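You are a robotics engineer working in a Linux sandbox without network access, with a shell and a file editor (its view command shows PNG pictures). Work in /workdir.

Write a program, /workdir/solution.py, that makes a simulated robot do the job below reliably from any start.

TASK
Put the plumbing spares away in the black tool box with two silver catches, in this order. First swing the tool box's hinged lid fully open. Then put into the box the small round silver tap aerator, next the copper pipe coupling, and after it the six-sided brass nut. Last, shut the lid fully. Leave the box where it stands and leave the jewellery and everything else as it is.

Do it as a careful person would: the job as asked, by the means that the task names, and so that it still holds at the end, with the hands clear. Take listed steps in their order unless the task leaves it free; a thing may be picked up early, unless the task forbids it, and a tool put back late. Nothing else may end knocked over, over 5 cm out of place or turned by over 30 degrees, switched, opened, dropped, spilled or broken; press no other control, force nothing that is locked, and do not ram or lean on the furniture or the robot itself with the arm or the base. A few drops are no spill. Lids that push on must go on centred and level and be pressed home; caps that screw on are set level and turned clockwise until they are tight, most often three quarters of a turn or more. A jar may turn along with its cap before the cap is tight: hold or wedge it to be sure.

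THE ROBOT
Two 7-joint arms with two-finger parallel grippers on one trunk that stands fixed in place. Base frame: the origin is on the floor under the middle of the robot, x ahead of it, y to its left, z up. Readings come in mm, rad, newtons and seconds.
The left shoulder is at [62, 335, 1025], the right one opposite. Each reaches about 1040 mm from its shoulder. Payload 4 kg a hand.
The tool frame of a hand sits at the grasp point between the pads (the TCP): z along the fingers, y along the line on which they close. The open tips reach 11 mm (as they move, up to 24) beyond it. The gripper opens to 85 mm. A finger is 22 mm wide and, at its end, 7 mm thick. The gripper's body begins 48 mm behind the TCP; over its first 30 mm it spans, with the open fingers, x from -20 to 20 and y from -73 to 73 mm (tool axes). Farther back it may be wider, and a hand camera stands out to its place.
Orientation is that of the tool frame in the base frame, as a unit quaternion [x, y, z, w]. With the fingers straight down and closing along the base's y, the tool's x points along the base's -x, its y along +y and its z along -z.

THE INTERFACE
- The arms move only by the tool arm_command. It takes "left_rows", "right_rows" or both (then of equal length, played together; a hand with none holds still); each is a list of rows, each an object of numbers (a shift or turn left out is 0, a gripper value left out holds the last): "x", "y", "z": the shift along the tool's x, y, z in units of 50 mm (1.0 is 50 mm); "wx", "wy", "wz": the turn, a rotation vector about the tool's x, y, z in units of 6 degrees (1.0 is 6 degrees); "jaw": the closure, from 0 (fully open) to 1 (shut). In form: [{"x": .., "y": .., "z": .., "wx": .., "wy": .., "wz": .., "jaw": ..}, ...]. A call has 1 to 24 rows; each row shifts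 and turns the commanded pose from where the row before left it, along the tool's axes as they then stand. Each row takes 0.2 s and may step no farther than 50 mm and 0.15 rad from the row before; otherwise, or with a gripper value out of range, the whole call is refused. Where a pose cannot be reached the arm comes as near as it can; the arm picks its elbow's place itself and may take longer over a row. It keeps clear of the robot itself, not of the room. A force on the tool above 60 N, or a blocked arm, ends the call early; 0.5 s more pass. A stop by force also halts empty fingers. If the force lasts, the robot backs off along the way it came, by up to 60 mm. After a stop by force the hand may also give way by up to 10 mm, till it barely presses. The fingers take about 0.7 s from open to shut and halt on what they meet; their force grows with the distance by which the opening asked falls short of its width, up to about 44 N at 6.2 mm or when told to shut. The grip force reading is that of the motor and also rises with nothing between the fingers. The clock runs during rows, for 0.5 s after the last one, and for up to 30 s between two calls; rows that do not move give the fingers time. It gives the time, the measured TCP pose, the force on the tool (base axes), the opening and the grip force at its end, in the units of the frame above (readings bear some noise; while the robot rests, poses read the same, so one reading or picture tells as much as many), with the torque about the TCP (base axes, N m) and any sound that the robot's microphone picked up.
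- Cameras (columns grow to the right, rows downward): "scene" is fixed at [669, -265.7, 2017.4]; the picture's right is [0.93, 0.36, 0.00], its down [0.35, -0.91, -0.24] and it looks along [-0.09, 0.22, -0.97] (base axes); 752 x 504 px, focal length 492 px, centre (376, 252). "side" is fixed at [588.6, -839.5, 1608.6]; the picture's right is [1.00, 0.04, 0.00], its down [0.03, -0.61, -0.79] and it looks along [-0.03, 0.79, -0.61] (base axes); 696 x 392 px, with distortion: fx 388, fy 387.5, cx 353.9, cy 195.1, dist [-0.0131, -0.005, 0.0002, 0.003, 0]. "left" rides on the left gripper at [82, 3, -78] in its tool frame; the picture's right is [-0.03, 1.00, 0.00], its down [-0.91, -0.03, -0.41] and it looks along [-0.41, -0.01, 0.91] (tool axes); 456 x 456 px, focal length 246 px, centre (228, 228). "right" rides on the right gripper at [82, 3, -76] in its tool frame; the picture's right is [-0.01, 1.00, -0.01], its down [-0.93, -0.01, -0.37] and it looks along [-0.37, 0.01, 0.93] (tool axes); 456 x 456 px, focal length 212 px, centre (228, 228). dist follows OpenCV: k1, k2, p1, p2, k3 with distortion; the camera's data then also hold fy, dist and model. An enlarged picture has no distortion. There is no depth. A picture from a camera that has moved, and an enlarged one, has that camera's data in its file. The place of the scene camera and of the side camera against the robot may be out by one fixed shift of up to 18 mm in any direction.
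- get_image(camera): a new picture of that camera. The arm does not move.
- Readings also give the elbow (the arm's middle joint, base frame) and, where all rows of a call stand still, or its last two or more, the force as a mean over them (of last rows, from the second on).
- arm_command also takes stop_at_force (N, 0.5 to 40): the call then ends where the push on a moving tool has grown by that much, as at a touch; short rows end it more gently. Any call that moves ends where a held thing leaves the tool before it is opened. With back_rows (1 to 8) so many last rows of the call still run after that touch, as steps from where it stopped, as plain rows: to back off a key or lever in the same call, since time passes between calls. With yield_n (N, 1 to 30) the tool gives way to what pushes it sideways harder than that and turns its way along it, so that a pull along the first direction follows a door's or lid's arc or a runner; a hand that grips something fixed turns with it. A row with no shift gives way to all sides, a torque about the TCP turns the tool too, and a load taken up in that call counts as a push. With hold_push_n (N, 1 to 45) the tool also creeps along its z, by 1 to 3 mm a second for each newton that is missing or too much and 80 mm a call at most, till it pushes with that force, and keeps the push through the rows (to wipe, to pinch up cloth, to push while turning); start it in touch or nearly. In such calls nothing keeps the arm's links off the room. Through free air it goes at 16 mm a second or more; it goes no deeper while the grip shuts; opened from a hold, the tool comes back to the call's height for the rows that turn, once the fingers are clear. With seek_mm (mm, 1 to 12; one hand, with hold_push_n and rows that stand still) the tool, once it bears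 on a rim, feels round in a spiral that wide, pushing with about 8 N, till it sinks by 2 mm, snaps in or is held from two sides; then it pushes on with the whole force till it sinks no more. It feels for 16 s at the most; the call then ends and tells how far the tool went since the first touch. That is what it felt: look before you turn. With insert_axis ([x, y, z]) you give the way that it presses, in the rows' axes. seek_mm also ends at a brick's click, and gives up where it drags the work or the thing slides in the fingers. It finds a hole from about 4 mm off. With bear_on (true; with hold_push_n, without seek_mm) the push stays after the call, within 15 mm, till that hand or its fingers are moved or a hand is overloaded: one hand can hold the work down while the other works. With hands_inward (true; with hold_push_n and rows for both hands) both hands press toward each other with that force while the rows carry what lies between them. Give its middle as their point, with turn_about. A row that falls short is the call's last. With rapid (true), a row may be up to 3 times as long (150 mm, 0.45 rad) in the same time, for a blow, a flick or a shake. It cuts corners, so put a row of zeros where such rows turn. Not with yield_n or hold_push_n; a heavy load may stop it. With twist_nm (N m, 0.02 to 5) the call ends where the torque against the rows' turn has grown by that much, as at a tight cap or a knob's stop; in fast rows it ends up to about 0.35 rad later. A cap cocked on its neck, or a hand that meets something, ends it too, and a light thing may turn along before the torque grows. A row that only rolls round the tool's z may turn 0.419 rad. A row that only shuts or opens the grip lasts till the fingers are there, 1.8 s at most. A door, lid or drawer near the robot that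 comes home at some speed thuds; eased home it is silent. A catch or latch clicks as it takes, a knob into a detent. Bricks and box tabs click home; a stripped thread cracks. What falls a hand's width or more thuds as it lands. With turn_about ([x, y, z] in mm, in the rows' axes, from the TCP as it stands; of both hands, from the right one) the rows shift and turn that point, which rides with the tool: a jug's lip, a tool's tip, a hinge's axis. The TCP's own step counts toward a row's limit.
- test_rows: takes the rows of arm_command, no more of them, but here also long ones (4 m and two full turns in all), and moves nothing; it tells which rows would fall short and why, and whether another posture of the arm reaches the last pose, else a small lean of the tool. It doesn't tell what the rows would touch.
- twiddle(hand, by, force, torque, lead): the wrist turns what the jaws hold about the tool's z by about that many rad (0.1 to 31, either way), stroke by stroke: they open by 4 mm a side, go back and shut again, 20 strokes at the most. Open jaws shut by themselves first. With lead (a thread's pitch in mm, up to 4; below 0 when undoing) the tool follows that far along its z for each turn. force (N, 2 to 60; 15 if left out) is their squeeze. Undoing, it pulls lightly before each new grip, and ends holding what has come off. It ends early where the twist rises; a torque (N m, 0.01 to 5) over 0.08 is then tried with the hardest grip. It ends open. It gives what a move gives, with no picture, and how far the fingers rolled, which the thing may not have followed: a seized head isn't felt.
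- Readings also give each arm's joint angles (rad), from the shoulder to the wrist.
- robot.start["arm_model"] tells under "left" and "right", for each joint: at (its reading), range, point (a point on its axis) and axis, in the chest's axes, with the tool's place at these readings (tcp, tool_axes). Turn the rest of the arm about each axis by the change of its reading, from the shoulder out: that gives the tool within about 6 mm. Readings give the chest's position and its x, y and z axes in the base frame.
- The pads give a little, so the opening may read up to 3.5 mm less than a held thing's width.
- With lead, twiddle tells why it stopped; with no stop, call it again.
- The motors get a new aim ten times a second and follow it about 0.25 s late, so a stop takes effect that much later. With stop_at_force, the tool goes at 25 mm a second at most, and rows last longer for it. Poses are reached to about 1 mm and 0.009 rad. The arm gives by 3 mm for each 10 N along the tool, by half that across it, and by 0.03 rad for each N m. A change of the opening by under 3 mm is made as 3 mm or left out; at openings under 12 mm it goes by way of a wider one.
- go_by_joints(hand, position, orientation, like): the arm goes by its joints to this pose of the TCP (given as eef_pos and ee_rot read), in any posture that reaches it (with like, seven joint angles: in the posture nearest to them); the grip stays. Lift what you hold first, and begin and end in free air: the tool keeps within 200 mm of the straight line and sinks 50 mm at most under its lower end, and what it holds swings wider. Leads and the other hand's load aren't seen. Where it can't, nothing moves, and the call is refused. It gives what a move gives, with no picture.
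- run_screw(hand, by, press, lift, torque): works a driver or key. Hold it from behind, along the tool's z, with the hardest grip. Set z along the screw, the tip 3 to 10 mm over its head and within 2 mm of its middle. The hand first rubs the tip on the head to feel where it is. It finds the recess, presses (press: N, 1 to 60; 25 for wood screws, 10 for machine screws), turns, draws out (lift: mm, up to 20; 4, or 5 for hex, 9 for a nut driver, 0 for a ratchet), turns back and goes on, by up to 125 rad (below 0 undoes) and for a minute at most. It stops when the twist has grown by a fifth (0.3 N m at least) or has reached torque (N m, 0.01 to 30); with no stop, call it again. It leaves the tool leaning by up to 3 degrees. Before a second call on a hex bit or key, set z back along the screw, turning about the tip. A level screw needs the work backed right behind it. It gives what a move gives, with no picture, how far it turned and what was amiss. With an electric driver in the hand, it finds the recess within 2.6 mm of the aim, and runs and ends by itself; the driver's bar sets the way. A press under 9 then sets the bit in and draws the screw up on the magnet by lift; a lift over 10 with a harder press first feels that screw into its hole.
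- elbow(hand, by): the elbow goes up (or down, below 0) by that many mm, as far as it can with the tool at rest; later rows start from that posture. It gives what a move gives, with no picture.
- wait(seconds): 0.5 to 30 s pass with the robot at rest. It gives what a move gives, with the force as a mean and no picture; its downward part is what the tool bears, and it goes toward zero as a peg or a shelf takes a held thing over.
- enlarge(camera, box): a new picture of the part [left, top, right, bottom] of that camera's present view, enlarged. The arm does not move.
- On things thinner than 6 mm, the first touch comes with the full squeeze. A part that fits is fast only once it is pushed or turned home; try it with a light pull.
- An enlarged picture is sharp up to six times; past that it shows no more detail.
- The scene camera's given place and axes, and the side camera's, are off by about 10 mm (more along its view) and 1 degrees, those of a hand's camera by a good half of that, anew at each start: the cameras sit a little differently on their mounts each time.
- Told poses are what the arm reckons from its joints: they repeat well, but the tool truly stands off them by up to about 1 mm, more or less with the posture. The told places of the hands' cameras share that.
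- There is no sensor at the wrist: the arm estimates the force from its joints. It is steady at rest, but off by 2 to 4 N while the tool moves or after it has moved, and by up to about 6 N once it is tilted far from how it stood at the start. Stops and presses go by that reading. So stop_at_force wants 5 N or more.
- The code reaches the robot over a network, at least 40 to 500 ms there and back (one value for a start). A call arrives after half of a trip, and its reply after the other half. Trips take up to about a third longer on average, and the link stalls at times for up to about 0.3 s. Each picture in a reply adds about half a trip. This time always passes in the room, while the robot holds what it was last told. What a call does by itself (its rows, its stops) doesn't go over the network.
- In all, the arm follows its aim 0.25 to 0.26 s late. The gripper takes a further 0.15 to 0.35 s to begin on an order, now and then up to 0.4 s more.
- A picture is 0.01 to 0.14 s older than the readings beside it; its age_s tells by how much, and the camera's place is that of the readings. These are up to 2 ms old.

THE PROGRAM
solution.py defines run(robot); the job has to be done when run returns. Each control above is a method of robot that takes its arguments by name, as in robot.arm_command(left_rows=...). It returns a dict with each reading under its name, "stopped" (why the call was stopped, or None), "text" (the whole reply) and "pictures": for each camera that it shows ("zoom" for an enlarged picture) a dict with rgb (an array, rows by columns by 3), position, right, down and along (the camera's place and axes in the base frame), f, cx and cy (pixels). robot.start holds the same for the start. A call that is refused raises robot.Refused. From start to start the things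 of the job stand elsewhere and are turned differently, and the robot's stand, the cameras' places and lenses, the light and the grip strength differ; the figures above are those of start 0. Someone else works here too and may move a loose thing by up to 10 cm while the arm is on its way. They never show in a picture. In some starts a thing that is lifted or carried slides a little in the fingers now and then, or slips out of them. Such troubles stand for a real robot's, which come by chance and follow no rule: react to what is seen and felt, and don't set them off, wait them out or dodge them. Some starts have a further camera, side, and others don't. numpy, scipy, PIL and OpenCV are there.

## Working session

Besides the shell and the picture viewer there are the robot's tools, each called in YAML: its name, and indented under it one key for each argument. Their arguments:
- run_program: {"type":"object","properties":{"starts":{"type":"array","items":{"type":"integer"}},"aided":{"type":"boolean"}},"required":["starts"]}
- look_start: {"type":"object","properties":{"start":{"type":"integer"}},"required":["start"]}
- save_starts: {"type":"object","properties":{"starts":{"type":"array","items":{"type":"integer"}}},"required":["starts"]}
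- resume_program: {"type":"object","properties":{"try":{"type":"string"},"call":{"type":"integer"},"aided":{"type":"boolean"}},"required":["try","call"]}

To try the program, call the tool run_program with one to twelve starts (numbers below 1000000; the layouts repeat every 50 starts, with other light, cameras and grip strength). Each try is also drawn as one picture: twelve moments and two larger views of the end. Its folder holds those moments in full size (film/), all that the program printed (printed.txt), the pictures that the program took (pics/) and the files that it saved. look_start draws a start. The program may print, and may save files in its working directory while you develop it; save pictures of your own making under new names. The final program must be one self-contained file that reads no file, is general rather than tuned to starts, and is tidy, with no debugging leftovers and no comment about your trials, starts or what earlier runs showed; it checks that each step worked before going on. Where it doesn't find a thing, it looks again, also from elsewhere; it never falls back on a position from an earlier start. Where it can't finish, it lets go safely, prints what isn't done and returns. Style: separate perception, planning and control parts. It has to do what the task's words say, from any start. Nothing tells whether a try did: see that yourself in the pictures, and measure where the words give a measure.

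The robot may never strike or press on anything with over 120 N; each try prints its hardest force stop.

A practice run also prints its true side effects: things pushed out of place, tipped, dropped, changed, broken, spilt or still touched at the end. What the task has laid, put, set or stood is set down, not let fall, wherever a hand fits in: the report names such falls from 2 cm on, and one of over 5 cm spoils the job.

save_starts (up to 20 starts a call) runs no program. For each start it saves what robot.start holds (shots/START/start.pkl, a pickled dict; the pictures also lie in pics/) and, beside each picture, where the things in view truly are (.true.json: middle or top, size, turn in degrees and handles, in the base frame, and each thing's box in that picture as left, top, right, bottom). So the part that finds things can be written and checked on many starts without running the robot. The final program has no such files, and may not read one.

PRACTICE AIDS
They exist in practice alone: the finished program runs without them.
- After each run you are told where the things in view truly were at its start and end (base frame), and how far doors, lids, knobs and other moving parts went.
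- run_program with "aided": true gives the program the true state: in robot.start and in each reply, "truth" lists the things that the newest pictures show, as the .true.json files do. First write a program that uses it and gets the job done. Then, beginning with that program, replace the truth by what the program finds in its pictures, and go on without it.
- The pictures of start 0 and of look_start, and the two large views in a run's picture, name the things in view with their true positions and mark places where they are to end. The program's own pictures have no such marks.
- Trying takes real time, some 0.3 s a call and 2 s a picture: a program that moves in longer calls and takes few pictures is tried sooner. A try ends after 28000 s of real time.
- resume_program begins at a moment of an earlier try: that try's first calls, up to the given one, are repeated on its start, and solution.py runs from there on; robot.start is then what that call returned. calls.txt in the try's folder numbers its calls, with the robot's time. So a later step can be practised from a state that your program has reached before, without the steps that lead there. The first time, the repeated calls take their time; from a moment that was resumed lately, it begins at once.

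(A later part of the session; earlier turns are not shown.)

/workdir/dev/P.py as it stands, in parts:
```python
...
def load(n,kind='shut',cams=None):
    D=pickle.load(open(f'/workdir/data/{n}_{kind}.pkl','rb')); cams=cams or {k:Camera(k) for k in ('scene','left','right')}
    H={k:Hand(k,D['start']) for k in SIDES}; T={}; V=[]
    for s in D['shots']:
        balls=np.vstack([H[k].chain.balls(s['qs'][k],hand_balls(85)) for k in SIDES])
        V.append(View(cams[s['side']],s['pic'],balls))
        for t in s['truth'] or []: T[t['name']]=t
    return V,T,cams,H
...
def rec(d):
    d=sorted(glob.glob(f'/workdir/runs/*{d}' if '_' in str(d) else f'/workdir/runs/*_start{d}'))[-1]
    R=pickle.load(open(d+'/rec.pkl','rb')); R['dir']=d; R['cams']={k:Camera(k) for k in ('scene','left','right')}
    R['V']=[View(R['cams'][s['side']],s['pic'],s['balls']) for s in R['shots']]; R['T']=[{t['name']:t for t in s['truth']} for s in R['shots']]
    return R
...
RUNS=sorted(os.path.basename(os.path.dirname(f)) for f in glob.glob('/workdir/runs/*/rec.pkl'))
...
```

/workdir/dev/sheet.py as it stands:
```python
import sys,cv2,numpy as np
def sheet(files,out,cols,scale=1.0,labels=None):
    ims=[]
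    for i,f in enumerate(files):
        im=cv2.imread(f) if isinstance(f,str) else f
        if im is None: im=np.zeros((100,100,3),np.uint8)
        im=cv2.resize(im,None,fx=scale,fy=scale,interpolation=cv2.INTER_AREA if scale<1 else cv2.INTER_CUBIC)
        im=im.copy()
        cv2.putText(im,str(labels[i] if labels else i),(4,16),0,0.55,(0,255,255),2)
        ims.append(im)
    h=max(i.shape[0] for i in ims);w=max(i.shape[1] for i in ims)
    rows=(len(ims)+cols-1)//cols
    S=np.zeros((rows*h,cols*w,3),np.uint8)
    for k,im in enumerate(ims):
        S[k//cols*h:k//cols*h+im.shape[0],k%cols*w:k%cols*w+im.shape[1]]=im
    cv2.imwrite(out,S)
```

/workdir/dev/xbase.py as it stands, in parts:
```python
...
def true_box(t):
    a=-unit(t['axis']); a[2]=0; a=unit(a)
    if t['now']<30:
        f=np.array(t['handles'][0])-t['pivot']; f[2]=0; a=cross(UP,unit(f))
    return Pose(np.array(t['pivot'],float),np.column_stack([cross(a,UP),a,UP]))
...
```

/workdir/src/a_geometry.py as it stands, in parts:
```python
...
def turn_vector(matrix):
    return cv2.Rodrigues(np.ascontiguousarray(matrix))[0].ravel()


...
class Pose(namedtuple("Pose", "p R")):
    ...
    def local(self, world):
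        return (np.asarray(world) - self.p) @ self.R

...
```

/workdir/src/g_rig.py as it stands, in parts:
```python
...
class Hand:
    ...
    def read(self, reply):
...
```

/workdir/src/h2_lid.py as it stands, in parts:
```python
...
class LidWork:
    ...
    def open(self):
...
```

run_program:
  starts: [115,170,150,152,154,155,156,157,158,159,160,166]
  aided: true

```text
start 115: the program ran to its end; ended at 570 s after 212 calls; force stops 0; side effects: none; picture: runs/041_start115/film.png
truly, at the start (base frame, mm): tool box lid middle [714.0, 102.0, 982.0], turned to -0.0 degrees (shut 0.0, open 105.0); scaled tap aerator middle [760.0, -156.0, 826.0], turned -131.0 degrees; copper coupling middle [632.0, -224.0, 825.0], turned 82.0 degrees; brass union nut middle [812.0, -260.0, 822.0], turned -129.0 degrees
truly, at the end (base frame, mm): tool box lid middle [722.0, 88.0, 983.0], turned to -0.0 degrees (shut 0.0, open 105.0); scaled tap aerator middle [733.0, 128.0, 830.0], turned 150.0 degrees; copper coupling middle [764.0, 10.0, 829.0], turned 35.0 degrees; brass union nut middle [735.0, 62.0, 826.0], turned 113.0 degrees
truly, parts that move: tool box lid turns from 0 (shut) to 105 (open) degrees: -0 at the start, -0 to 105 on the way, -0 at the end; wax warmer dial turns from 0 (shut) to 100 (open) degrees: 0 at the start, 0 to 0 on the way, 0 at the end; weekly pill box Monday lid turns from 0 (shut) to 110 (open) degrees: -0 at the start, -0 to -0 on the way, -0 at the end; weekly pill box Tuesday lid turns from 0 (shut) to 110 (open) degrees: -0 at the start, -0 to -0 on the way, -0 at the end; weekly pill box Wednesday lid turns from 0 (shut) to 110 (open) degrees: -0 at the start, -0 to -0 on the way, -0 at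 the end; weekly pill box Thursday lid turns from 0 (shut) to 110 (open) degrees: -0 at the start, -0 to -0 on the way, -0 at the end; weekly pill box Thursday lid turns from 0 (shut) to 110 (open) degrees: 19.8 at the start, 19.8 to 19.8 on the way, 19.8 at the end; weekly pill box Saturday lid turns from 0 (shut) to 110 (open) degrees: -0 at the start, -0 to -0 on the way, -0 at the end
ASIDE tap aerator
carry tap aerator left 26 36 plumb 25 45 11
carry copper coupling left 23 36 plumb 42 62 11
ASIDE brass nut
carry brass nut left 18 36 plumb 26 46 11
STOP brass nut 383 ['heard: thud', 'stopped in row 4 (left hand): the held thing left the tool; ']
SEARCH brass nut [ 607.4 -288.6]
carry brass nut left 30 36 plumb 28 48 11
The spares are in the tool box and its lid is shut.

start 170: the program ran to its end; ended at 1075 s after 427 calls; force stops 0; side effects: none; picture: runs/041_start170/film.png
truly, at the start (base frame, mm): tool box lid middle [748.0, 190.0, 984.0], turned to -0.0 degrees (shut 0.0, open 105.0); scaled tap aerator middle [643.0, -417.0, 827.0], turned -146.0 degrees; copper coupling middle [698.0, -78.0, 827.0], turned -100.0 degrees; brass union nut middle [876.0, -63.0, 824.0], turned -113.0 degrees
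truly, at the end (base frame, mm): tool box lid middle [743.0, 15.0, 1034.0], turned to 105.0 degrees (shut 0.0, open 105.0); scaled tap aerator middle [805.0, -415.0, 649.0], turned 9.0 degrees; tool box top [756.0, 189.0, 821.0], turned 176.0 degrees; copper coupling middle [698.0, -78.0, 827.0], turned -100.0 degrees; brass union nut middle [876.0, -63.0, 824.0], turned -113.0 degrees
truly, parts that move: tool box lid turns from 0 (shut) to 105 (open) degrees: -0 at the start, -0 to 105 on the way, 105 at the end; weekly pill box Wednesday lid turns from 0 (shut) to 110 (open) degrees: 18 at the start, -0 to 18 on the way, -0 at the end; weekly pill box Thursday lid turns from 0 (shut) to 110 (open) degrees: -0 at the start, -0 to -0 on the way, -0 at the end; weekly pill box Saturday lid turns from 0 (shut) to 110 (open) degrees: 13.6 at the start, -0 to 13.6 on the way, -0 at the end; weekly pill box Friday lid turns from 0 (shut) to 110 (open) degrees: -0 at the start, -0 to -0 on the way, -0 at the end; weekly pill box Tuesday lid turns from 0 (shut) to 110 (open) degrees: -0 at the start, -0 to 20 on the way, 20 at the end; weekly pill box Monday lid turns from 0 (shut) to 110 (open) degrees: -0 at the start, -0 to -0 on the way, -0 at the end; wax warmer dial turns from 0 (shut) to 100 (open) degrees: 0 at the start, 0 to 0 on the way, 0 at the end
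carry tap aerator left 17 48 plumb 25 45 11
STOP tap aerator 193 ['heard: thud, thud', 'stopped in row 14 (left hand): the held thing left the tool;']
SEARCH tap aerator [ 646.3 -148.7]
cand ator [17, 18] [] -169.0
cand ator [19, 20] [] -169.0
cand ator [21, 22] [] -169.0
cand ator [27, 28] [] -169.0
cand ator [35, 36] [] -169.0
cand ator [37, 38] [] -169.0
cand ator [39, 40] [] -169.0
cand ator [45, 46] [('0.73', [207.9, 649.6], '29x17')] -169.0
cand ator [47, 48] [('0.63', [187.0, 849.5], '25x25'), ('0.16', [55.0, 756.5], '25x25')] -169.0
cand ator [51, 52] [] -169.0
cand ator [55, 56] [] -169.0
cand ator [59, 60] [] -169.0
cand ator [63, 64] [] -169.0
cand ator [65, 66] [] -169.0
cand ator [67, 68] [('0.54', [190.0, 855.5], '25x25'), ('0.35', [83.5, 789.5], '25x25')] -169.0
cand ator [69, 70] [('0.74', [185.3, 845.2], '25x25')] -169.0
cand ator [71, 72] [] -169.0
cand ator [73, 74] [] -169.0
cand ator [82, 83] [('1.56', [189.7, 851.3], '25x25'), ('1.03', [78.9, 789.5], '25x25')] -169.0
cand ator [84, 85] [('0.68', [185.7, 846.3], '25x25')] -169.0
cand ator [86, 87] [] -169.0
cand ator [88, 89] [] -169.0
SEARCH tap aerator None
cand ator [92, 93] [('0.60', [187.0, 852.5], '25x25'), ('0.38', [79.0, 789.5], '25x25')] -169.0
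cand ator [96, 97] [] -169.0
cand ator [102, 103] [] -169.0
cand ator [104, 105] [] -169.0
cand ator [106, 107] [] -169.0
cand ator [108, 109] [('0.62', [188.5, 849.5], '25x25')] -169.0
cand ator [112, 113] [('0.61', [187.0, 849.5], '25x25'), ('0.18', [197.5, 836.0], '25x25')] -169.0
cand ator [116, 117] [('0.75', [184.9, 847.8], '25x25'), ('0.34', [211.8, 814.2], '25x25')] -169.0
cand ator [122, 123] [] -169.0
cand ator [126, 127] [] -169.0
cand ator [130, 131] [] -169.0
cand ator [132, 133] [('0.52', [188.5, 855.5], '25x25'), ('0.37', [79.0, 789.5], '25x25')] -169.0
cand ator [134, 135] [('0.76', [185.7, 845.3], '25x25')] -169.0
cand ator [136, 137] [] -169.0
cand ator [147, 148] [('1.55', [189.3, 851.0], '25x25'), ('1.14', [78.9, 789.8], '25x25')] -169.0
cand ator [149, 150] [('0.76', [186.0, 845.9], '25x25')] -169.0
cand ator [151, 152] [] -169.0
cand ator [153, 154] [] -169.0
Stopped: the tap aerator is not in sight. Not done: put the tap aerator into the box; put the copper coupling into the box; put the brass nut into the box; shut the lid.

start 150: the program ran to its end; ended at 376 s after 151 calls; force stops 0; side effects: none; picture: runs/041_start150/film.png
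truly, at the start (base frame, mm): tool box lid middle [782.0, 195.0, 979.0], turned to -0.0 degrees (shut 0.0, open 105.0); scaled tap aerator middle [710.0, -377.0, 822.0], turned 83.0 degrees; copper coupling middle [663.0, -232.0, 821.0], turned 115.0 degrees; brass union nut middle [637.0, -38.0, 818.0], turned -108.0 degrees
truly, at the end (base frame, mm): tool box lid middle [782.0, 195.0, 979.0], turned to -0.0 degrees (shut 0.0, open 105.0); scaled tap aerator middle [746.0, 223.0, 826.0], turned 142.0 degrees; copper coupling middle [691.0, 213.0, 825.0], turned -124.0 degrees; brass union nut middle [810.0, 203.0, 822.0], turned -56.0 degrees
truly, parts that move: tool box lid turns from 0 (shut) to 105 (open) degrees: -0 at the start, -0 to 105 on the way, -0 at the end; wax warmer dial turns from 0 (shut) to 100 (open) degrees: 0 at the start, 0 to 0 on the way, 0 at the end; weekly pill box Monday lid turns from 0 (shut) to 110 (open) degrees: 16.4 at the start, -0 to 16.4 on the way, 16.4 at the end; weekly pill box Tuesday lid turns from 0 (shut) to 110 (open) degrees: -0 at the start, -0 to -0 on the way, -0 at the end; weekly pill box Wednesday lid turns from 0 (shut) to 110 (open) degrees: -0 at the start, -0 to -0 on the way, -0 at the end; weekly pill box Thursday lid turns from 0 (shut) to 110 (open) degrees: -0 at the start, -0 to -0 on the way, -0 at the end; weekly pill box Friday lid turns from 0 (shut) to 110 (open) degrees: 18.9 at the start, 18.9 to 18.9 on the way, 18.9 at the end; weekly pill box Saturday lid turns from 0 (shut) to 110 (open) degrees: 18.1 at the start, 18.1 to 18.1 on the way, 18.1 at the end
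The spares are in the tool box and its lid is shut.

start 152: the program ran to its end; ended at 417 s after 150 calls; force stops 0; side effects: none; picture: runs/041_start152/film.png
truly, at the start (base frame, mm): tool box lid middle [727.0, 195.0, 982.0], turned to -0.0 degrees (shut 0.0, open 105.0); scaled tap aerator middle [794.0, -103.0, 825.0], turned 79.0 degrees; copper coupling middle [589.0, -37.0, 824.0], turned 178.0 degrees; brass union nut middle [860.0, -190.0, 821.0], turned -49.0 degrees
truly, at the end (base frame, mm): tool box lid middle [738.0, 196.0, 982.0], turned to -0.0 degrees (shut 0.0, open 105.0); scaled tap aerator middle [736.0, 135.0, 829.0], turned 119.0 degrees; copper coupling middle [773.0, 202.0, 828.0], turned -126.0 degrees; brass union nut middle [793.0, 107.0, 825.0], turned 0.0 degrees
truly, parts that move: tool box lid turns from 0 (shut) to 105 (open) degrees: -0 at the start, -0 to 105 on the way, -0 at the end; wax warmer dial turns from 0 (shut) to 100 (open) degrees: 0 at the start, 0 to 0 on the way, 0 at the end; weekly pill box Monday lid turns from 0 (shut) to 110 (open) degrees: -0 at the start, -0 to -0 on the way, -0 at the end; weekly pill box Tuesday lid turns from 0 (shut) to 110 (open) degrees: 15.6 at the start, -0 to 15.6 on the way, -0 at the end; weekly pill box Monday lid turns from 0 (shut) to 110 (open) degrees: -0 at the start, -0 to -0 on the way, -0 at the end; weekly pill box Saturday lid turns from 0 (shut) to 110 (open) degrees: 15 at the start, -0 to 15 on the way, -0 at the end; weekly pill box Friday lid turns from 0 (shut) to 110 (open) degrees: 13.3 at the start, -0 to 13.3 on the way, -0 at the end; weekly pill box Thursday lid turns from 0 (shut) to 110 (open) degrees: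 21.1 at the start, 21.1 to 21.1 on the way, 21.1 at the end
The spares are in the tool box and its lid is shut.

start 154: the program ran to its end; ended at 430 s after 167 calls; force stops 0; side effects: none; picture: runs/041_start154/film.png
truly, at the start (base frame, mm): tool box lid middle [695.0, 172.0, 979.0], turned to -0.0 degrees (shut 0.0, open 105.0); scaled tap aerator middle [744.0, -352.0, 822.0], turned 5.0 degrees; copper coupling middle [756.0, -22.0, 822.0], turned -39.0 degrees; brass union nut middle [543.0, -115.0, 819.0], turned -101.0 degrees
truly, at the end (base frame, mm): tool box lid middle [700.0, 174.0, 979.0], turned to -0.0 degrees (shut 0.0, open 105.0); scaled tap aerator middle [670.0, 173.0, 826.0], turned 55.0 degrees; copper coupling middle [757.0, 181.0, 826.0], turned -12.0 degrees; brass union nut middle [581.0, 169.0, 823.0], turned -77.0 degrees
truly, parts that move: tool box lid turns from 0 (shut) to 105 (open) degrees: -0 at the start, -0 to 105 on the way, -0 at the end; weekly pill box Monday lid turns from 0 (shut) to 110 (open) degrees: -0 at the start, -0 to -0 on the way, -0 at the end; weekly pill box Tuesday lid turns from 0 (shut) to 110 (open) degrees: -0 at the start, -0 to -0 on the way, -0 at the end; weekly pill box Wednesday lid turns from 0 (shut) to 110 (open) degrees: -0 at the start, -0 to -0 on the way, -0 at the end; wax warmer dial turns from 0 (shut) to 100 (open) degrees: 0 at the start, 0 to 0 on the way, 0 at the end; UV steriliser door turns from 0 (shut) to 105 (open) degrees: 0 at the start, 0 to 0 on the way, 0 at the end; weekly pill box Tuesday lid turns from 0 (shut) to 110 (open) degrees: -0 at the start, -0 to -0 on the way, -0 at the end; weekly pill box Saturday lid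 turns from 0 (shut) to 110 (open) degrees: -0 at the start, -0 to -0 on the way, -0 at the end
STOP shut 375 ['left hand out of reach, approached as far as the arm can: ro']
The spares are in the tool box and its lid is shut.

start 155: the program ran to its end; ended at 397 s after 148 calls; force stops 0; side effects: none; picture: runs/041_start155/film.png
truly, at the start (base frame, mm): tool box lid middle [598.0, 212.0, 970.0], turned to -0.0 degrees (shut 0.0, open 105.0); scaled tap aerator middle [503.0, -192.0, 813.0], turned 40.0 degrees; copper coupling middle [677.0, -217.0, 812.0], turned 179.0 degrees; brass union nut middle [506.0, -35.0, 809.0], turned 101.0 degrees
truly, at the end (base frame, mm): tool box lid middle [618.0, 216.0, 970.0], turned to -0.0 degrees (shut 0.0, open 105.0); scaled tap aerator middle [617.0, 157.0, 817.0], turned 86.0 degrees; copper coupling middle [618.0, 217.0, 816.0], turned -121.0 degrees; brass union nut middle [615.0, 276.0, 813.0], turned 169.0 degrees
truly, parts that move: tool box lid turns from 0 (shut) to 105 (open) degrees: -0 at the start, -0 to 105 on the way, -0 at the end; weekly pill box Monday lid turns from 0 (shut) to 110 (open) degrees: 12.5 at the start, 12.5 to 12.5 on the way, 12.5 at the end; weekly pill box Thursday lid turns from 0 (shut) to 110 (open) degrees: -0 at the start, -0 to -0 on the way, -0 at the end; weekly pill box Friday lid turns from 0 (shut) to 110 (open) degrees: -0 at the start, -0 to -0 on the way, -0 at the end; weekly pill box Wednesday lid turns from 0 (shut) to 110 (open) degrees: -0 at the start, -0 to -0 on the way, -0 at the end; weekly pill box Saturday lid turns from 0 (shut) to 110 (open) degrees: -0 at the start, -0 to -0 on the way, -0 at the end;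 weekly pill box Tuesday lid turns from 0 (shut) to 110 (open) degrees: -0 at the start, -0 to -0 on the way, -0 at the end; weekly pill box Tuesday lid turns from 0 (shut) to 110 (open) degrees: -0 at the start, -0 to -0 on the way, -0 at the end
box err [-1.5  0.2  0.4] 0.1 lid 0/-0.0 moved 20
The spares are in the tool box and its lid is shut.

start 156: the program ran to its end; ended at 415 s after 160 calls; force stops 0; side effects: none; picture: runs/041_start156/film.png
truly, at the start (base frame, mm): tool box lid middle [703.0, 101.0, 973.0], turned to -0.0 degrees (shut 0.0, open 105.0); scaled tap aerator middle [684.0, -215.0, 816.0], turned 62.0 degrees; copper coupling middle [771.0, -149.0, 816.0], turned 180.0 degrees; brass union nut middle [875.0, -377.0, 813.0], turned 64.0 degrees
truly, at the end (base frame, mm): tool box lid middle [705.0, 101.0, 973.0], turned to -0.0 degrees (shut 0.0, open 105.0); scaled tap aerator middle [674.0, 100.0, 820.0], turned 79.0 degrees; copper coupling middle [736.0, 105.0, 820.0], turned -147.0 degrees; brass union nut middle [820.0, 141.0, 817.0], turned 114.0 degrees
truly, parts that move: tool box lid turns from 0 (shut) to 105 (open) degrees: -0 at the start, -0 to 105 on the way, -0 at the end; wax warmer dial turns from 0 (shut) to 100 (open) degrees: 0 at the start, 0 to 0 on the way, 0 at the end; weekly pill box Thursday lid turns from 0 (shut) to 110 (open) degrees: 13.3 at the start, 13.3 to 13.3 on the way, 13.3 at the end; weekly pill box Friday lid turns from 0 (shut) to 110 (open) degrees: 18.4 at the start, 18.4 to 18.4 on the way, 18.4 at the end; weekly pill box Wednesday lid turns from 0 (shut) to 110 (open) degrees: -0 at the start, -0 to -0 on the way, -0 at the end; weekly pill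 box Tuesday lid turns from 0 (shut) to 110 (open) degrees: -0 at the start, -0 to -0 on the way, -0 at the end; weekly pill box Monday lid turns from 0 (shut) to 110 (open) degrees: -0 at the start, -0 to -0 on the way, -0 at the end; weekly pill box Saturday lid turns from 0 (shut) to 110 (open) degrees: -0 at the start, -0 to -0 on the way, -0 at the end
The spares are in the tool box and its lid is shut.

start 157: the program ran to its end; ended at 418 s after 165 calls; force stops 0; side effects: none; picture: runs/041_start157/film.png
truly, at the start (base frame, mm): tool box lid middle [621.0, 361.0, 984.0], turned to -0.0 degrees (shut 0.0, open 105.0); scaled tap aerator middle [589.0, 66.0, 827.0], turned -79.0 degrees; copper coupling middle [698.0, 160.0, 826.0], turned -26.0 degrees; brass union nut middle [773.0, -58.0, 823.0], turned 12.0 degrees; weekly pill box Monday lid middle [631.0, -373.0, 839.0], turned to -0.0 degrees (shut 0.0, open 110.0); weekly pill box Tuesday lid middle [628.0, -399.0, 839.0], turned to -0.0 degrees (shut 0.0, open 110.0); weekly pill box Wednesday lid middle [625.0, -425.0, 839.0], turned to -0.0 degrees (shut 0.0, open 110.0); weekly pill box Thursday lid middle [623.0, -451.0, 845.0], turned to 18.9 degrees (shut 0.0, open 110.0); weekly pill box Sunday lid middle [670.0, -315.0, 846.0], turned to 19.9 degrees (shut 0.0, open 110.0); weekly pill box Saturday lid middle [663.0, -290.0, 839.0], turned to -0.0 degrees (shut 0.0, open 110.0); weekly pill box Friday lid middle [657.0, -265.0, 839.0], turned to -0.0 degrees (shut 0.0, open 110.0); weekly pill box Thursday lid middle [651.0, -240.0, 839.0], turned to -0.0 degrees (shut 0.0, open 110.0); weekly pill box Wednesday lid middle [647.0, -214.0, 844.0], turned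 to 15.4 degrees (shut 0.0, open 110.0); weekly pill box Friday lid middle [618.0, -476.0, 839.0], turned to -0.0 degrees (shut 0.0, open 110.0); weekly pill box middle [623.0, -451.0, 827.0], turned -97.0 degrees; weekly pill box Saturday lid middle [617.0, -502.0, 846.0], turned to 20.6 degrees (shut 0.0, open 110.0)
truly, at the end (base frame, mm): tool box lid middle [626.0, 366.0, 984.0], turned to -0.0 degrees (shut 0.0, open 105.0); scaled tap aerator middle [622.0, 367.0, 831.0], turned -44.0 degrees; copper coupling middle [715.0, 370.0, 830.0], turned -43.0 degrees; brass union nut middle [561.0, 365.0, 827.0], turned 48.0 degrees
truly, parts that move: tool box lid turns from 0 (shut) to 105 (open) degrees: -0 at the start, -0 to 105 on the way, -0 at the end; weekly pill box Monday lid turns from 0 (shut) to 110 (open) degrees: -0 at the start, -0 to -0 on the way, -0 at the end; weekly pill box Tuesday lid turns from 0 (shut) to 110 (open) degrees: -0 at the start, -0 to -0 on the way, -0 at the end; weekly pill box Wednesday lid turns from 0 (shut) to 110 (open) degrees: -0 at the start, -0 to -0 on the way, -0 at the end; weekly pill box Thursday lid turns from 0 (shut) to 110 (open) degrees: 18.9 at the start, 18.9 to 18.9 on the way, 18.9 at the end; weekly pill box Sunday lid turns from 0 (shut) to 110 (open) degrees: 19.9 at the start, 19.9 to 19.9 on the way, 19.9 at the end; weekly pill box Saturday lid turns from 0 (shut) to 110 (open) degrees: -0 at the start, -0 to -0 on the way, -0 at the end; weekly pill box Friday lid turns from 0 (shut) to 110 (open) degrees: -0 at the start, -0 to -0 on the way, -0 at the end
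no travel copper coupling left [671. 103. 893.]
ASIDE copper coupling
The spares are in the tool box and its lid is shut.

start 158: the program ran to its end; ended at 374 s after 155 calls; force stops 0; side effects: none; picture: runs/041_start158/film.png
truly, at the start (base frame, mm): tool box lid middle [742.0, 97.0, 985.0], turned to -0.0 degrees (shut 0.0, open 105.0); scaled tap aerator middle [748.0, -298.0, 828.0], turned -120.0 degrees; copper coupling middle [817.0, -138.0, 827.0], turned -39.0 degrees; brass union nut middle [588.0, -215.0, 824.0], turned 101.0 degrees
truly, at the end (base frame, mm): tool box lid middle [749.0, 98.0, 985.0], turned to -0.0 degrees (shut 0.0, open 105.0); scaled tap aerator middle [741.0, 9.0, 832.0], turned -91.0 degrees; copper coupling middle [749.0, 99.0, 831.0], turned -11.0 degrees; brass union nut middle [783.0, 154.0, 828.0], turned 122.0 degrees
truly, parts that move: tool box lid turns from 0 (shut) to 105 (open) degrees: -0 at the start, -0 to 105 on the way, -0 at the end; weekly pill box Wednesday lid turns from 0 (shut) to 110 (open) degrees: 13.1 at the start, -0 to 13.1 on the way, -0 at the end; wax warmer dial turns from 0 (shut) to 100 (open) degrees: 0 at the start, 0 to 0 on the way, 0 at the end; weekly pill box Wednesday lid turns from 0 (shut) to 110 (open) degrees: 13.1 at the start, 13.1 to 13.1 on the way, 13.1 at the end; weekly pill box Thursday lid turns from 0 (shut) to 110 (open) degrees: -0 at the start, -0 to -0 on the way, -0 at the end; weekly pill box Tuesday lid turns from 0 (shut) to 110 (open) degrees: -0 at the start, -0 to -0 on the way, -0 at the end; weekly pill box Saturday lid turns from 0 (shut) to 110 (open) degrees: 18 at the start, 18 to 18 on the way, 18 at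 the end; weekly pill box Friday lid turns from 0 (shut) to 110 (open) degrees: -0 at the start, -0 to -0 on the way, -0 at the end
carry copper coupling right 33 48  44 64 11
The spares are in the tool box and its lid is shut.

start 159: the program ran to its end; ended at 485 s after 182 calls; force stops 0; side effects: none; picture: runs/041_start159/film.png
truly, at the start (base frame, mm): tool box lid middle [611.0, 333.0, 975.0], turned to -0.0 degrees (shut 0.0, open 105.0); scaled tap aerator middle [847.0, -234.0, 818.0], turned -24.0 degrees; copper coupling middle [759.0, -31.0, 818.0], turned 55.0 degrees; brass union nut middle [826.0, -47.0, 815.0], turned -9.0 degrees
truly, at the end (base frame, mm): tool box lid middle [616.0, 339.0, 975.0], turned to -0.0 degrees (shut 0.0, open 105.0); scaled tap aerator middle [615.0, 309.0, 822.0], turned 83.0 degrees; copper coupling middle [615.0, 373.0, 822.0], turned 83.0 degrees; brass union nut middle [610.0, 460.0, 819.0], turned 50.0 degrees
truly, parts that move: tool box lid turns from 0 (shut) to 105 (open) degrees: -0 at the start, -0 to 105 on the way, -0 at the end; wax warmer dial turns from 0 (shut) to 100 (open) degrees: 0 at the start, 0 to 0 on the way, 0 at the end; ultrasonic cleaner lid turns from 0 (shut) to 100 (open) degrees: -0 at the start, -0 to -0 on the way, -0 at the end; heated roller set switch slides from 0 (shut) to 12 (open) mm: -0 at the start, -0 to -0 on the way, -0 at the end; weekly pill box Monday lid turns from 0 (shut) to 110 (open) degrees: -0 at the start, -0 to -0 on the way, -0 at the end; weekly pill box Tuesday lid turns from 0 (shut) to 110 (open) degrees: -0 at the start, -0 to -0 on the way, -0 at the end; weekly pill box Tuesday lid turns from 0 (shut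) to 110 (open) degrees: -0 at the start, -0 to -0 on the way, -0 at the end; weekly pill box Wednesday lid turns from 0 (shut) to 110 (open) degrees: -0 at the start, -0 to -0 on the way, -0 at the end
STOP open 116 ['stopped in row 2 (right hand): the held thing left the tool;']
STOP open 121 ['stopped in row 4 (right hand): the held thing left the tool;']
no travel brass nut left [775. -45. 897.]
ASIDE brass nut
The spares are in the tool box and its lid is shut.

start 160: the program ran to its end; ended at 424 s after 159 calls; force stops 0; side effects: none; picture: runs/041_start160/film.png
truly, at the start (base frame, mm): tool box lid middle [682.0, 195.0, 976.0], turned to -0.0 degrees (shut 0.0, open 105.0); scaled tap aerator middle [716.0, -56.0, 819.0], turned 157.0 degrees; copper coupling middle [588.0, -35.0, 819.0], turned 39.0 degrees; brass union nut middle [810.0, -275.0, 816.0], turned 106.0 degrees
truly, at the end (base frame, mm): tool box lid middle [684.0, 196.0, 976.0], turned to -0.0 degrees (shut 0.0, open 105.0); scaled tap aerator middle [715.0, 196.0, 823.0], turned 130.0 degrees; copper coupling middle [651.0, 196.0, 823.0], turned 17.0 degrees; brass union nut middle [594.0, 252.0, 820.0], turned 123.0 degrees
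truly, parts that move: tool box lid turns from 0 (shut) to 105 (open) degrees: -0 at the start, -0 to 105 on the way, -0 at the end; weekly pill box Tuesday lid turns from 0 (shut) to 110 (open) degrees: 18.3 at the start, -0 to 18.3 on the way, 18.3 at the end; weekly pill box Monday lid turns from 0 (shut) to 110 (open) degrees: -0 at the start, -0 to 13.8 on the way, -0 at the end; weekly pill box Wednesday lid turns from 0 (shut) to 110 (open) degrees: 19.7 at the start, 19.7 to 19.7 on the way, 19.7 at the end; weekly pill box Saturday lid turns from 0 (shut) to 110 (open) degrees: 20 at the start, -0 to 20 on the way, 20 at the end; weekly pill box Sunday lid turns from 0 (shut) to 110 (open) degrees: 19.8 at the start, -0 to 19.8 on the way, 19.8 at the end; weekly pill box Thursday lid turns from 0 (shut) to 110 (open) degrees: -0 at the start, -0 to -0 on the way, -0 at the end; weekly pill box Friday lid turns from 0 (shut) to 110 (open) degrees: -0 at the start, -0 to -0 on the way, -0 at the end
STOP open 116 ['stopped in row 5 (left hand): the held thing left the tool; ']
carry copper coupling left 16 36  17 37 11
carry brass nut right 21 24  28 48 2
box err [-1.2 -0.8 -0.2] 0.0 lid 0/2.4 moved 2
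The spares are in the tool box and its lid is shut.

start 166: the program ran to its end; ended at 411 s after 172 calls; force stops 0; side effects: none; picture: runs/041_start166/film.png
truly, at the start (base frame, mm): tool box lid middle [757.0, 153.0, 981.0], turned to -0.0 degrees (shut 0.0, open 105.0); scaled tap aerator middle [639.0, -123.0, 824.0], turned 169.0 degrees; copper coupling middle [572.0, -212.0, 824.0], turned 105.0 degrees; brass union nut middle [565.0, 84.0, 821.0], turned -120.0 degrees
truly, at the end (base frame, mm): tool box lid middle [732.0, 165.0, 981.0], turned to -0.0 degrees (shut 0.0, open 105.0); scaled tap aerator middle [743.0, 79.0, 828.0], turned -159.0 degrees; copper coupling middle [760.0, 172.0, 828.0], turned -132.0 degrees; brass union nut middle [788.0, 109.0, 825.0], turned -150.0 degrees
truly, parts that move: tool box lid turns from 0 (shut) to 105 (open) degrees: -0 at the start, -0 to 105 on the way, -0 at the end; wax warmer dial turns from 0 (shut) to 100 (open) degrees: 0 at the start, 0 to 0 on the way, 0 at the end; weekly pill box Monday lid turns from 0 (shut) to 110 (open) degrees: -0 at the start, -0 to -0 on the way, -0 at the end; weekly pill box Tuesday lid turns from 0 (shut) to 110 (open) degrees: 20.9 at the start, 18.3 to 20.9 on the way, 20.9 at the end; weekly pill box Wednesday lid turns from 0 (shut) to 110 (open) degrees: -0 at the start, -0 to 21 on the way, 21 at the end; weekly pill box Thursday lid turns from 0 (shut) to 110 (open) degrees: -0 at the start, -0 to -0 on the way, -0 at the end; weekly pill box Friday lid turns from 0 (shut) to 110 (open) degrees: 17.2 at the start, 17.2 to 17.2 on the way, 17.2 at the end; weekly pill box Sunday lid turns from 0 (shut) to 110 (open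) degrees: -0 at the start, -0 to -0 on the way, -0 at the end
box err [ 1.8 -0.3 -0.5] -0.3 lid 105/105.0 moved 24
take False 45.1
SEARCH tap aerator [ 638.74 -122.41]
box err [ 1.9 -0.4 -0.5] -0.3 lid 105/105.0 moved 24
no travel shut right [ 913.  -67. 1087.]
box err [-0.3  1.4 -0.5] 0.5 lid 0/-0.0 moved 24
The spares are in the tool box and its lid is shut.
```

```bash
cd /workdir && grep -n -B8 -A6 "held thing" runs/041_start170/detail.txt | cut -c1-170; grep -h -B1 "held thing" runs/03[6-9]*/detail.txt runs/04*/detail.txt | grep -E "w0.0 .*held|held" | cut -c1-150 | grep -v "w1[0-9]\.[0-9] r\|w1[0-9]\.[0-9] st"
```

```text
71-carry tap aerator left 17 48 plumb 25 45 11
72-  t182 l [ 637 -409  918] f[2 1 2] w44.7 r [ 349 -638 1253] f[0 0 1] w0.0
73-cand ator [13] [('1.08', [-2.0, 0.4], '25x25')] 9.0
74-  t183 l [ 636 -409  880] f[1 1 1] w44.7 r [ 349 -638 1253] f[0 0 1] w0.0
75-  t185 l [ 635 -409  843] f[2 1 1] w44.7 r [ 349 -638 1253] f[1 0 1] w0.0
76-  t187 l [ 635 -409  843] f[2 1 1] w25.2 r [ 349 -638 1253] f[0 0 1] w0.0
77-  t188 l [ 635 -409  918] f[0 0 0] w25.2 r [ 349 -638 1253] f[0 0 1] w0.0
78-take True 25.2
79:  t193 l [ 656 -154 1194] f[0 3 1] w0.0 r [ 349 -637 1253] f[1 0 1] w0.0 heard: thud, thud stopped in row 14 (left hand): the held thing left the tool; the commanded p
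80-  t194 l [ 646 -149 1204] f[3 1 0] w0.0 r [ 349 -637 1253] f[1 0 1] w0.0
81-SEARCH tap aerator [ 646.3 -148.7]
82-  t200 l [ 503  573 1229] f[-1  1  0] w0.0 r [ 349 -637 1253] f[ 0 -2 -1] w0.0
83-  t202 l [ 348  639 1250] f[1 0 0] w0.0 r [ 349 -637 1253] f[ 2 -1 -1] w0.0
84-  t207 l [ 349  640 1250] f[0 0 0] w0.0 r [ 532 -180 1007] f[2 0 0] w0.0
85-  t209 l [ 349  640 1250] f[0 0 0] w0.0 r [ 532 -180 1007] f[2 0 0] w84.7
  t395 l [ 350  641 1251] f[-2  0 -2] w85.2 r [690 -86 906] f[0 1 0] w0.0 stopped in row 6 (right hand): the held thing left the tool; the commanded p
  t269 l [651 -85 902] f[ 2 -1 -2] w23.2 r [ 347 -639 1251] f[0 0 1] w38.5 stopped in row 6 (left hand): the held thing left the tool; the commanded p
  t296 l [ 676 -108  891] f[ 2 -1 -2] w0.0 r [ 347 -639 1251] f[-1 -2  1] w38.5 stopped in row 5 (left hand): the held thing left the tool; the comman
  t199 l [ 596 -374  888] f[ 1 -1  1] w0.0 r [ 352 -640 1251] f[ 2 -1  2] w0.0 stopped in row 5 (left hand): the held thing left the tool; the command
  t244 l [ 350  641 1251] f[-1  1  1] w85.0 r [ 699 -252 1028] f[-3  0  2] w0.0 heard: thud stopped in row 4 (right hand): the held thing left the too
  t291 l [649 -62 905] f[ 1 -1 -1] w0.0 r [ 348 -639 1250] f[-2  0  1] w0.0 stopped in row 6 (left hand): the held thing left the tool; the commanded 
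  t200 l [ 349  639 1251] f[ 1 -1  0] w85.3 r [ 615 -340  919] f[ 0  1 -1] w0.0 heard: thud stopped in row 16 (right hand): the held thing left the to
  t242 l [ 555 -367  893] f[ 2 -1 -1] w0.0 r [ 348 -640 1249] f[ 0  0 -2] w85.3 heard: thud, thud, thud stopped in row 6 (left hand): the held thing l
  t205 l [ 350  641 1250] f[-1  0 -1] w85.3 r [ 725 -261  903] f[-2  1  2] w0.0 stopped in row 6 (right hand): the held thing left the tool; the comma
  t460 l [ 349  640 1249] f[ 0 -1  0] w85.1 r [ 771 -102  894] f[ 1 -3 -3] w0.0 stopped in row 6 (right hand): the held thing left the tool; the comma
  t579 l [ 689 -172  909] f[ 0 -1 -2] w0.0 r [ 352 -641 1250] f[ 1 -2  0] w42.9 stopped in row 6 (left hand): the held thing left the tool; the comman
  t383 l [ 613 -295 1056] f[ 1  0 -1] w0.0 r [ 349 -638 1251] f[ 0  0 -2] w41.3 heard: thud stopped in row 4 (left hand): the held thing left the tool
  t193 l [ 656 -154 1194] f[0 3 1] w0.0 r [ 349 -637 1253] f[1 0 1] w0.0 heard: thud, thud stopped in row 14 (left hand): the held thing left the tool
```

View /workdir/runs/041_start170/film.png

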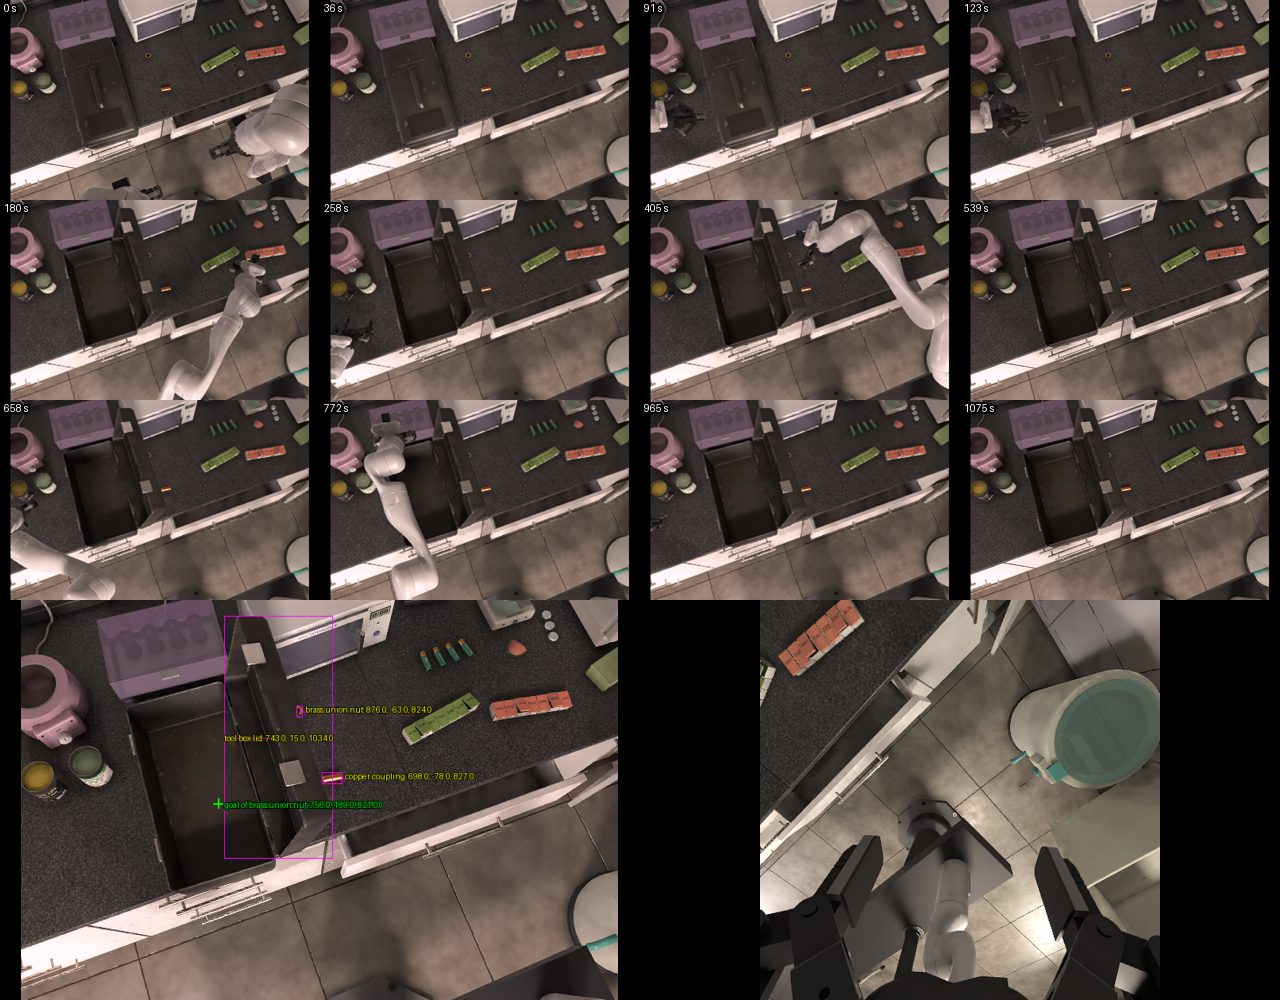

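```bash
cd /workdir/dev && cat > tdrift.py <<'E'
from P import *
import re
for d in RUNS:
    if int(d[:3])<int(sys.argv[1]): continue
    R=pickle.load(open(f'/workdir/runs/{d}/rec.pkl','rb')); txt=open(f'/workdir/runs/{d}/detail.txt').read()
    L=[({t['name']:t for t in s['truth']}.get('tool box lid'),s['phase']) for s in R['shots']]; L=[l for l in L if l[0]]
    B0=true_box(L[0][0]); f=lambda t:(B0.local(t['pivot'])[:2].round().astype(int).tolist(),round(math.degrees(turn_vector(B0.R.T@true_box(t).R)[2])))
    o=[t for t,p in L if t['now']>60]; pr=re.findall(r'pry True \(.*array\(\[(.*?)\]',txt)
    print(d[:3],d[9:],'yaw',round(math.degrees(math.atan2(B0.R[1,0],B0.R[0,0]))),'H' if 'by handle' in txt else 'C','pry',[round(float(x)) for x in pr[-1].split(',')[:2]],'open',*f(o[0]),'pre',*f(o[-1]),'end',*f(L[-1][0]))
E
python tdrift.py 40; grep -B3 -A3 "out of reach.*row [2-9]\|out of reach.*row 1[0-9]" ../runs/041_start154/detail.txt | cut -c1-200
```

```text
040 107 yaw 91 H pry [3, -7] open [0, -4] 0 pre [0, -4] 0 end [6, -3] 0
040 110 yaw 90 H pry [2, -2] open [1, -1] 0 pre [1, -1] 0 end [1, -3] 0
040 115 yaw 32 C pry [1, -3] open [-1, -6] -2 pre [-1, -6] -2 end [-1, -6] -2
040 53 yaw 7 C pry [5, -2] open [5, 0] 1 pre [5, 0] 1 end [12, 0] 1
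040 62 yaw 169 C pry [-6, -2] open [-13, -3] 1 pre [-13, -3] 1 end [-14, -9] 3
040 71 yaw 178 C pry [-4, -8] open [-12, -3] 1 pre [-12, -3] 1 end [-18, -7] 2
040 72 yaw 2 C pry [3, -1] open [3, 1] 0 pre [3, 1] 0 end [6, 2] 2
040 73 yaw 154 C pry [0, -4] open [-2, -7] 1 pre [-2, -7] 1 end [8, -16] 4
040 75 yaw -171 C pry [-4, -2] open [-11, 1] 1 pre [-11, 1] 1 end [-14, 0] 1
040 76 yaw 16 C pry [-1, -5] open [0, -2] 0 pre [0, -2] 0 end [4, -5] 1
041 115 yaw 32 C pry [2, -3] open [-1, -6] -2 pre [-1, -6] -2 end [0, -10] -3
041 150 yaw -81 H pry [3, 0] open [1, 0] 0 pre [1, 0] 0 end [0, 0] 0
041 152 yaw 177 C pry [-6, -3] open [-13, -3] 2 pre [-13, -3] 2 end [-10, -9] 4
041 154 yaw -86 H pry [3, 1] open [-2, 4] 0 pre [-2, 4] 0 end [-2, 5] 0
041 155 yaw -180 C pry [-1, -8] open [-15, -2] 0 pre [-15, -2] 0 end [-20, -4] 0
041 156 yaw -86 H pry [2, 0] open [0, 1] 0 pre [0, 1] 0 end [-1, 2] 0
041 157 yaw 91 H pry [4, -7] open [3, -6] 1 pre [3, -6] 1 end [5, -7] 1
041 158 yaw 173 C pry [-4, -2] open [-7, -2] 1 pre [-7, -2] 1 end [-6, -5] 2
041 159 yaw 2 C pry [7, -3] open [2, 3] 1 pre [2, 3] 1 end [5, 3] 1
041 160 yaw 90 H pry [2, -3] open [0, -1] 0 pre [0, -1] 0 end [1, -2] 0
041 166 yaw -167 C pry [-2, 4] open [23, -6] -7 pre [23, -6] -7 end [24, -5] -7
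041 170 yaw 86 H pry [2, -5] open [0, -7] 0 pre [0, -7] 0 end [0, -7] 0
  t364 l [ 578  208 1234] f[2 1 1] w85.2 r [ 350 -640 1250] f[3 1 0] w38.8
  t366 l [ 578  208 1234] f[1 1 0] w85.2 r [ 350 -640 1250] f[3 1 0] w38.8 left hand out of reach, approached as far as the arm can: row 1
  t373 l [ 748  262 1457] f[1 2 1] w85.2 r [ 350 -640 1250] f[ 2  0 -1] w38.8
  t375 l [ 734  257 1415] f[1 2 0] w85.2 r [ 350 -640 1250] f[ 1  0 -1] w38.8 left hand out of reach, approached as far as the arm can: row 3 (row 3: joint 7 at its end (1 is at 
  t376 l [ 734  257 1415] f[1 2 0] w85.2 r [ 350 -640 1250] f[ 1  0 -1] w38.8 left hand out of reach, approached as far as the arm can: row 1
  t382 l [ 592  164 1653] f[2 2 0] w85.2 r [ 350 -640 1250] f[ 1  0 -1] w38.8
  t387 l [ 586  200 1316] f[3 0 2] w85.2 r [ 350 -640 1250] f[ 1 -1 -1] w38.8
```

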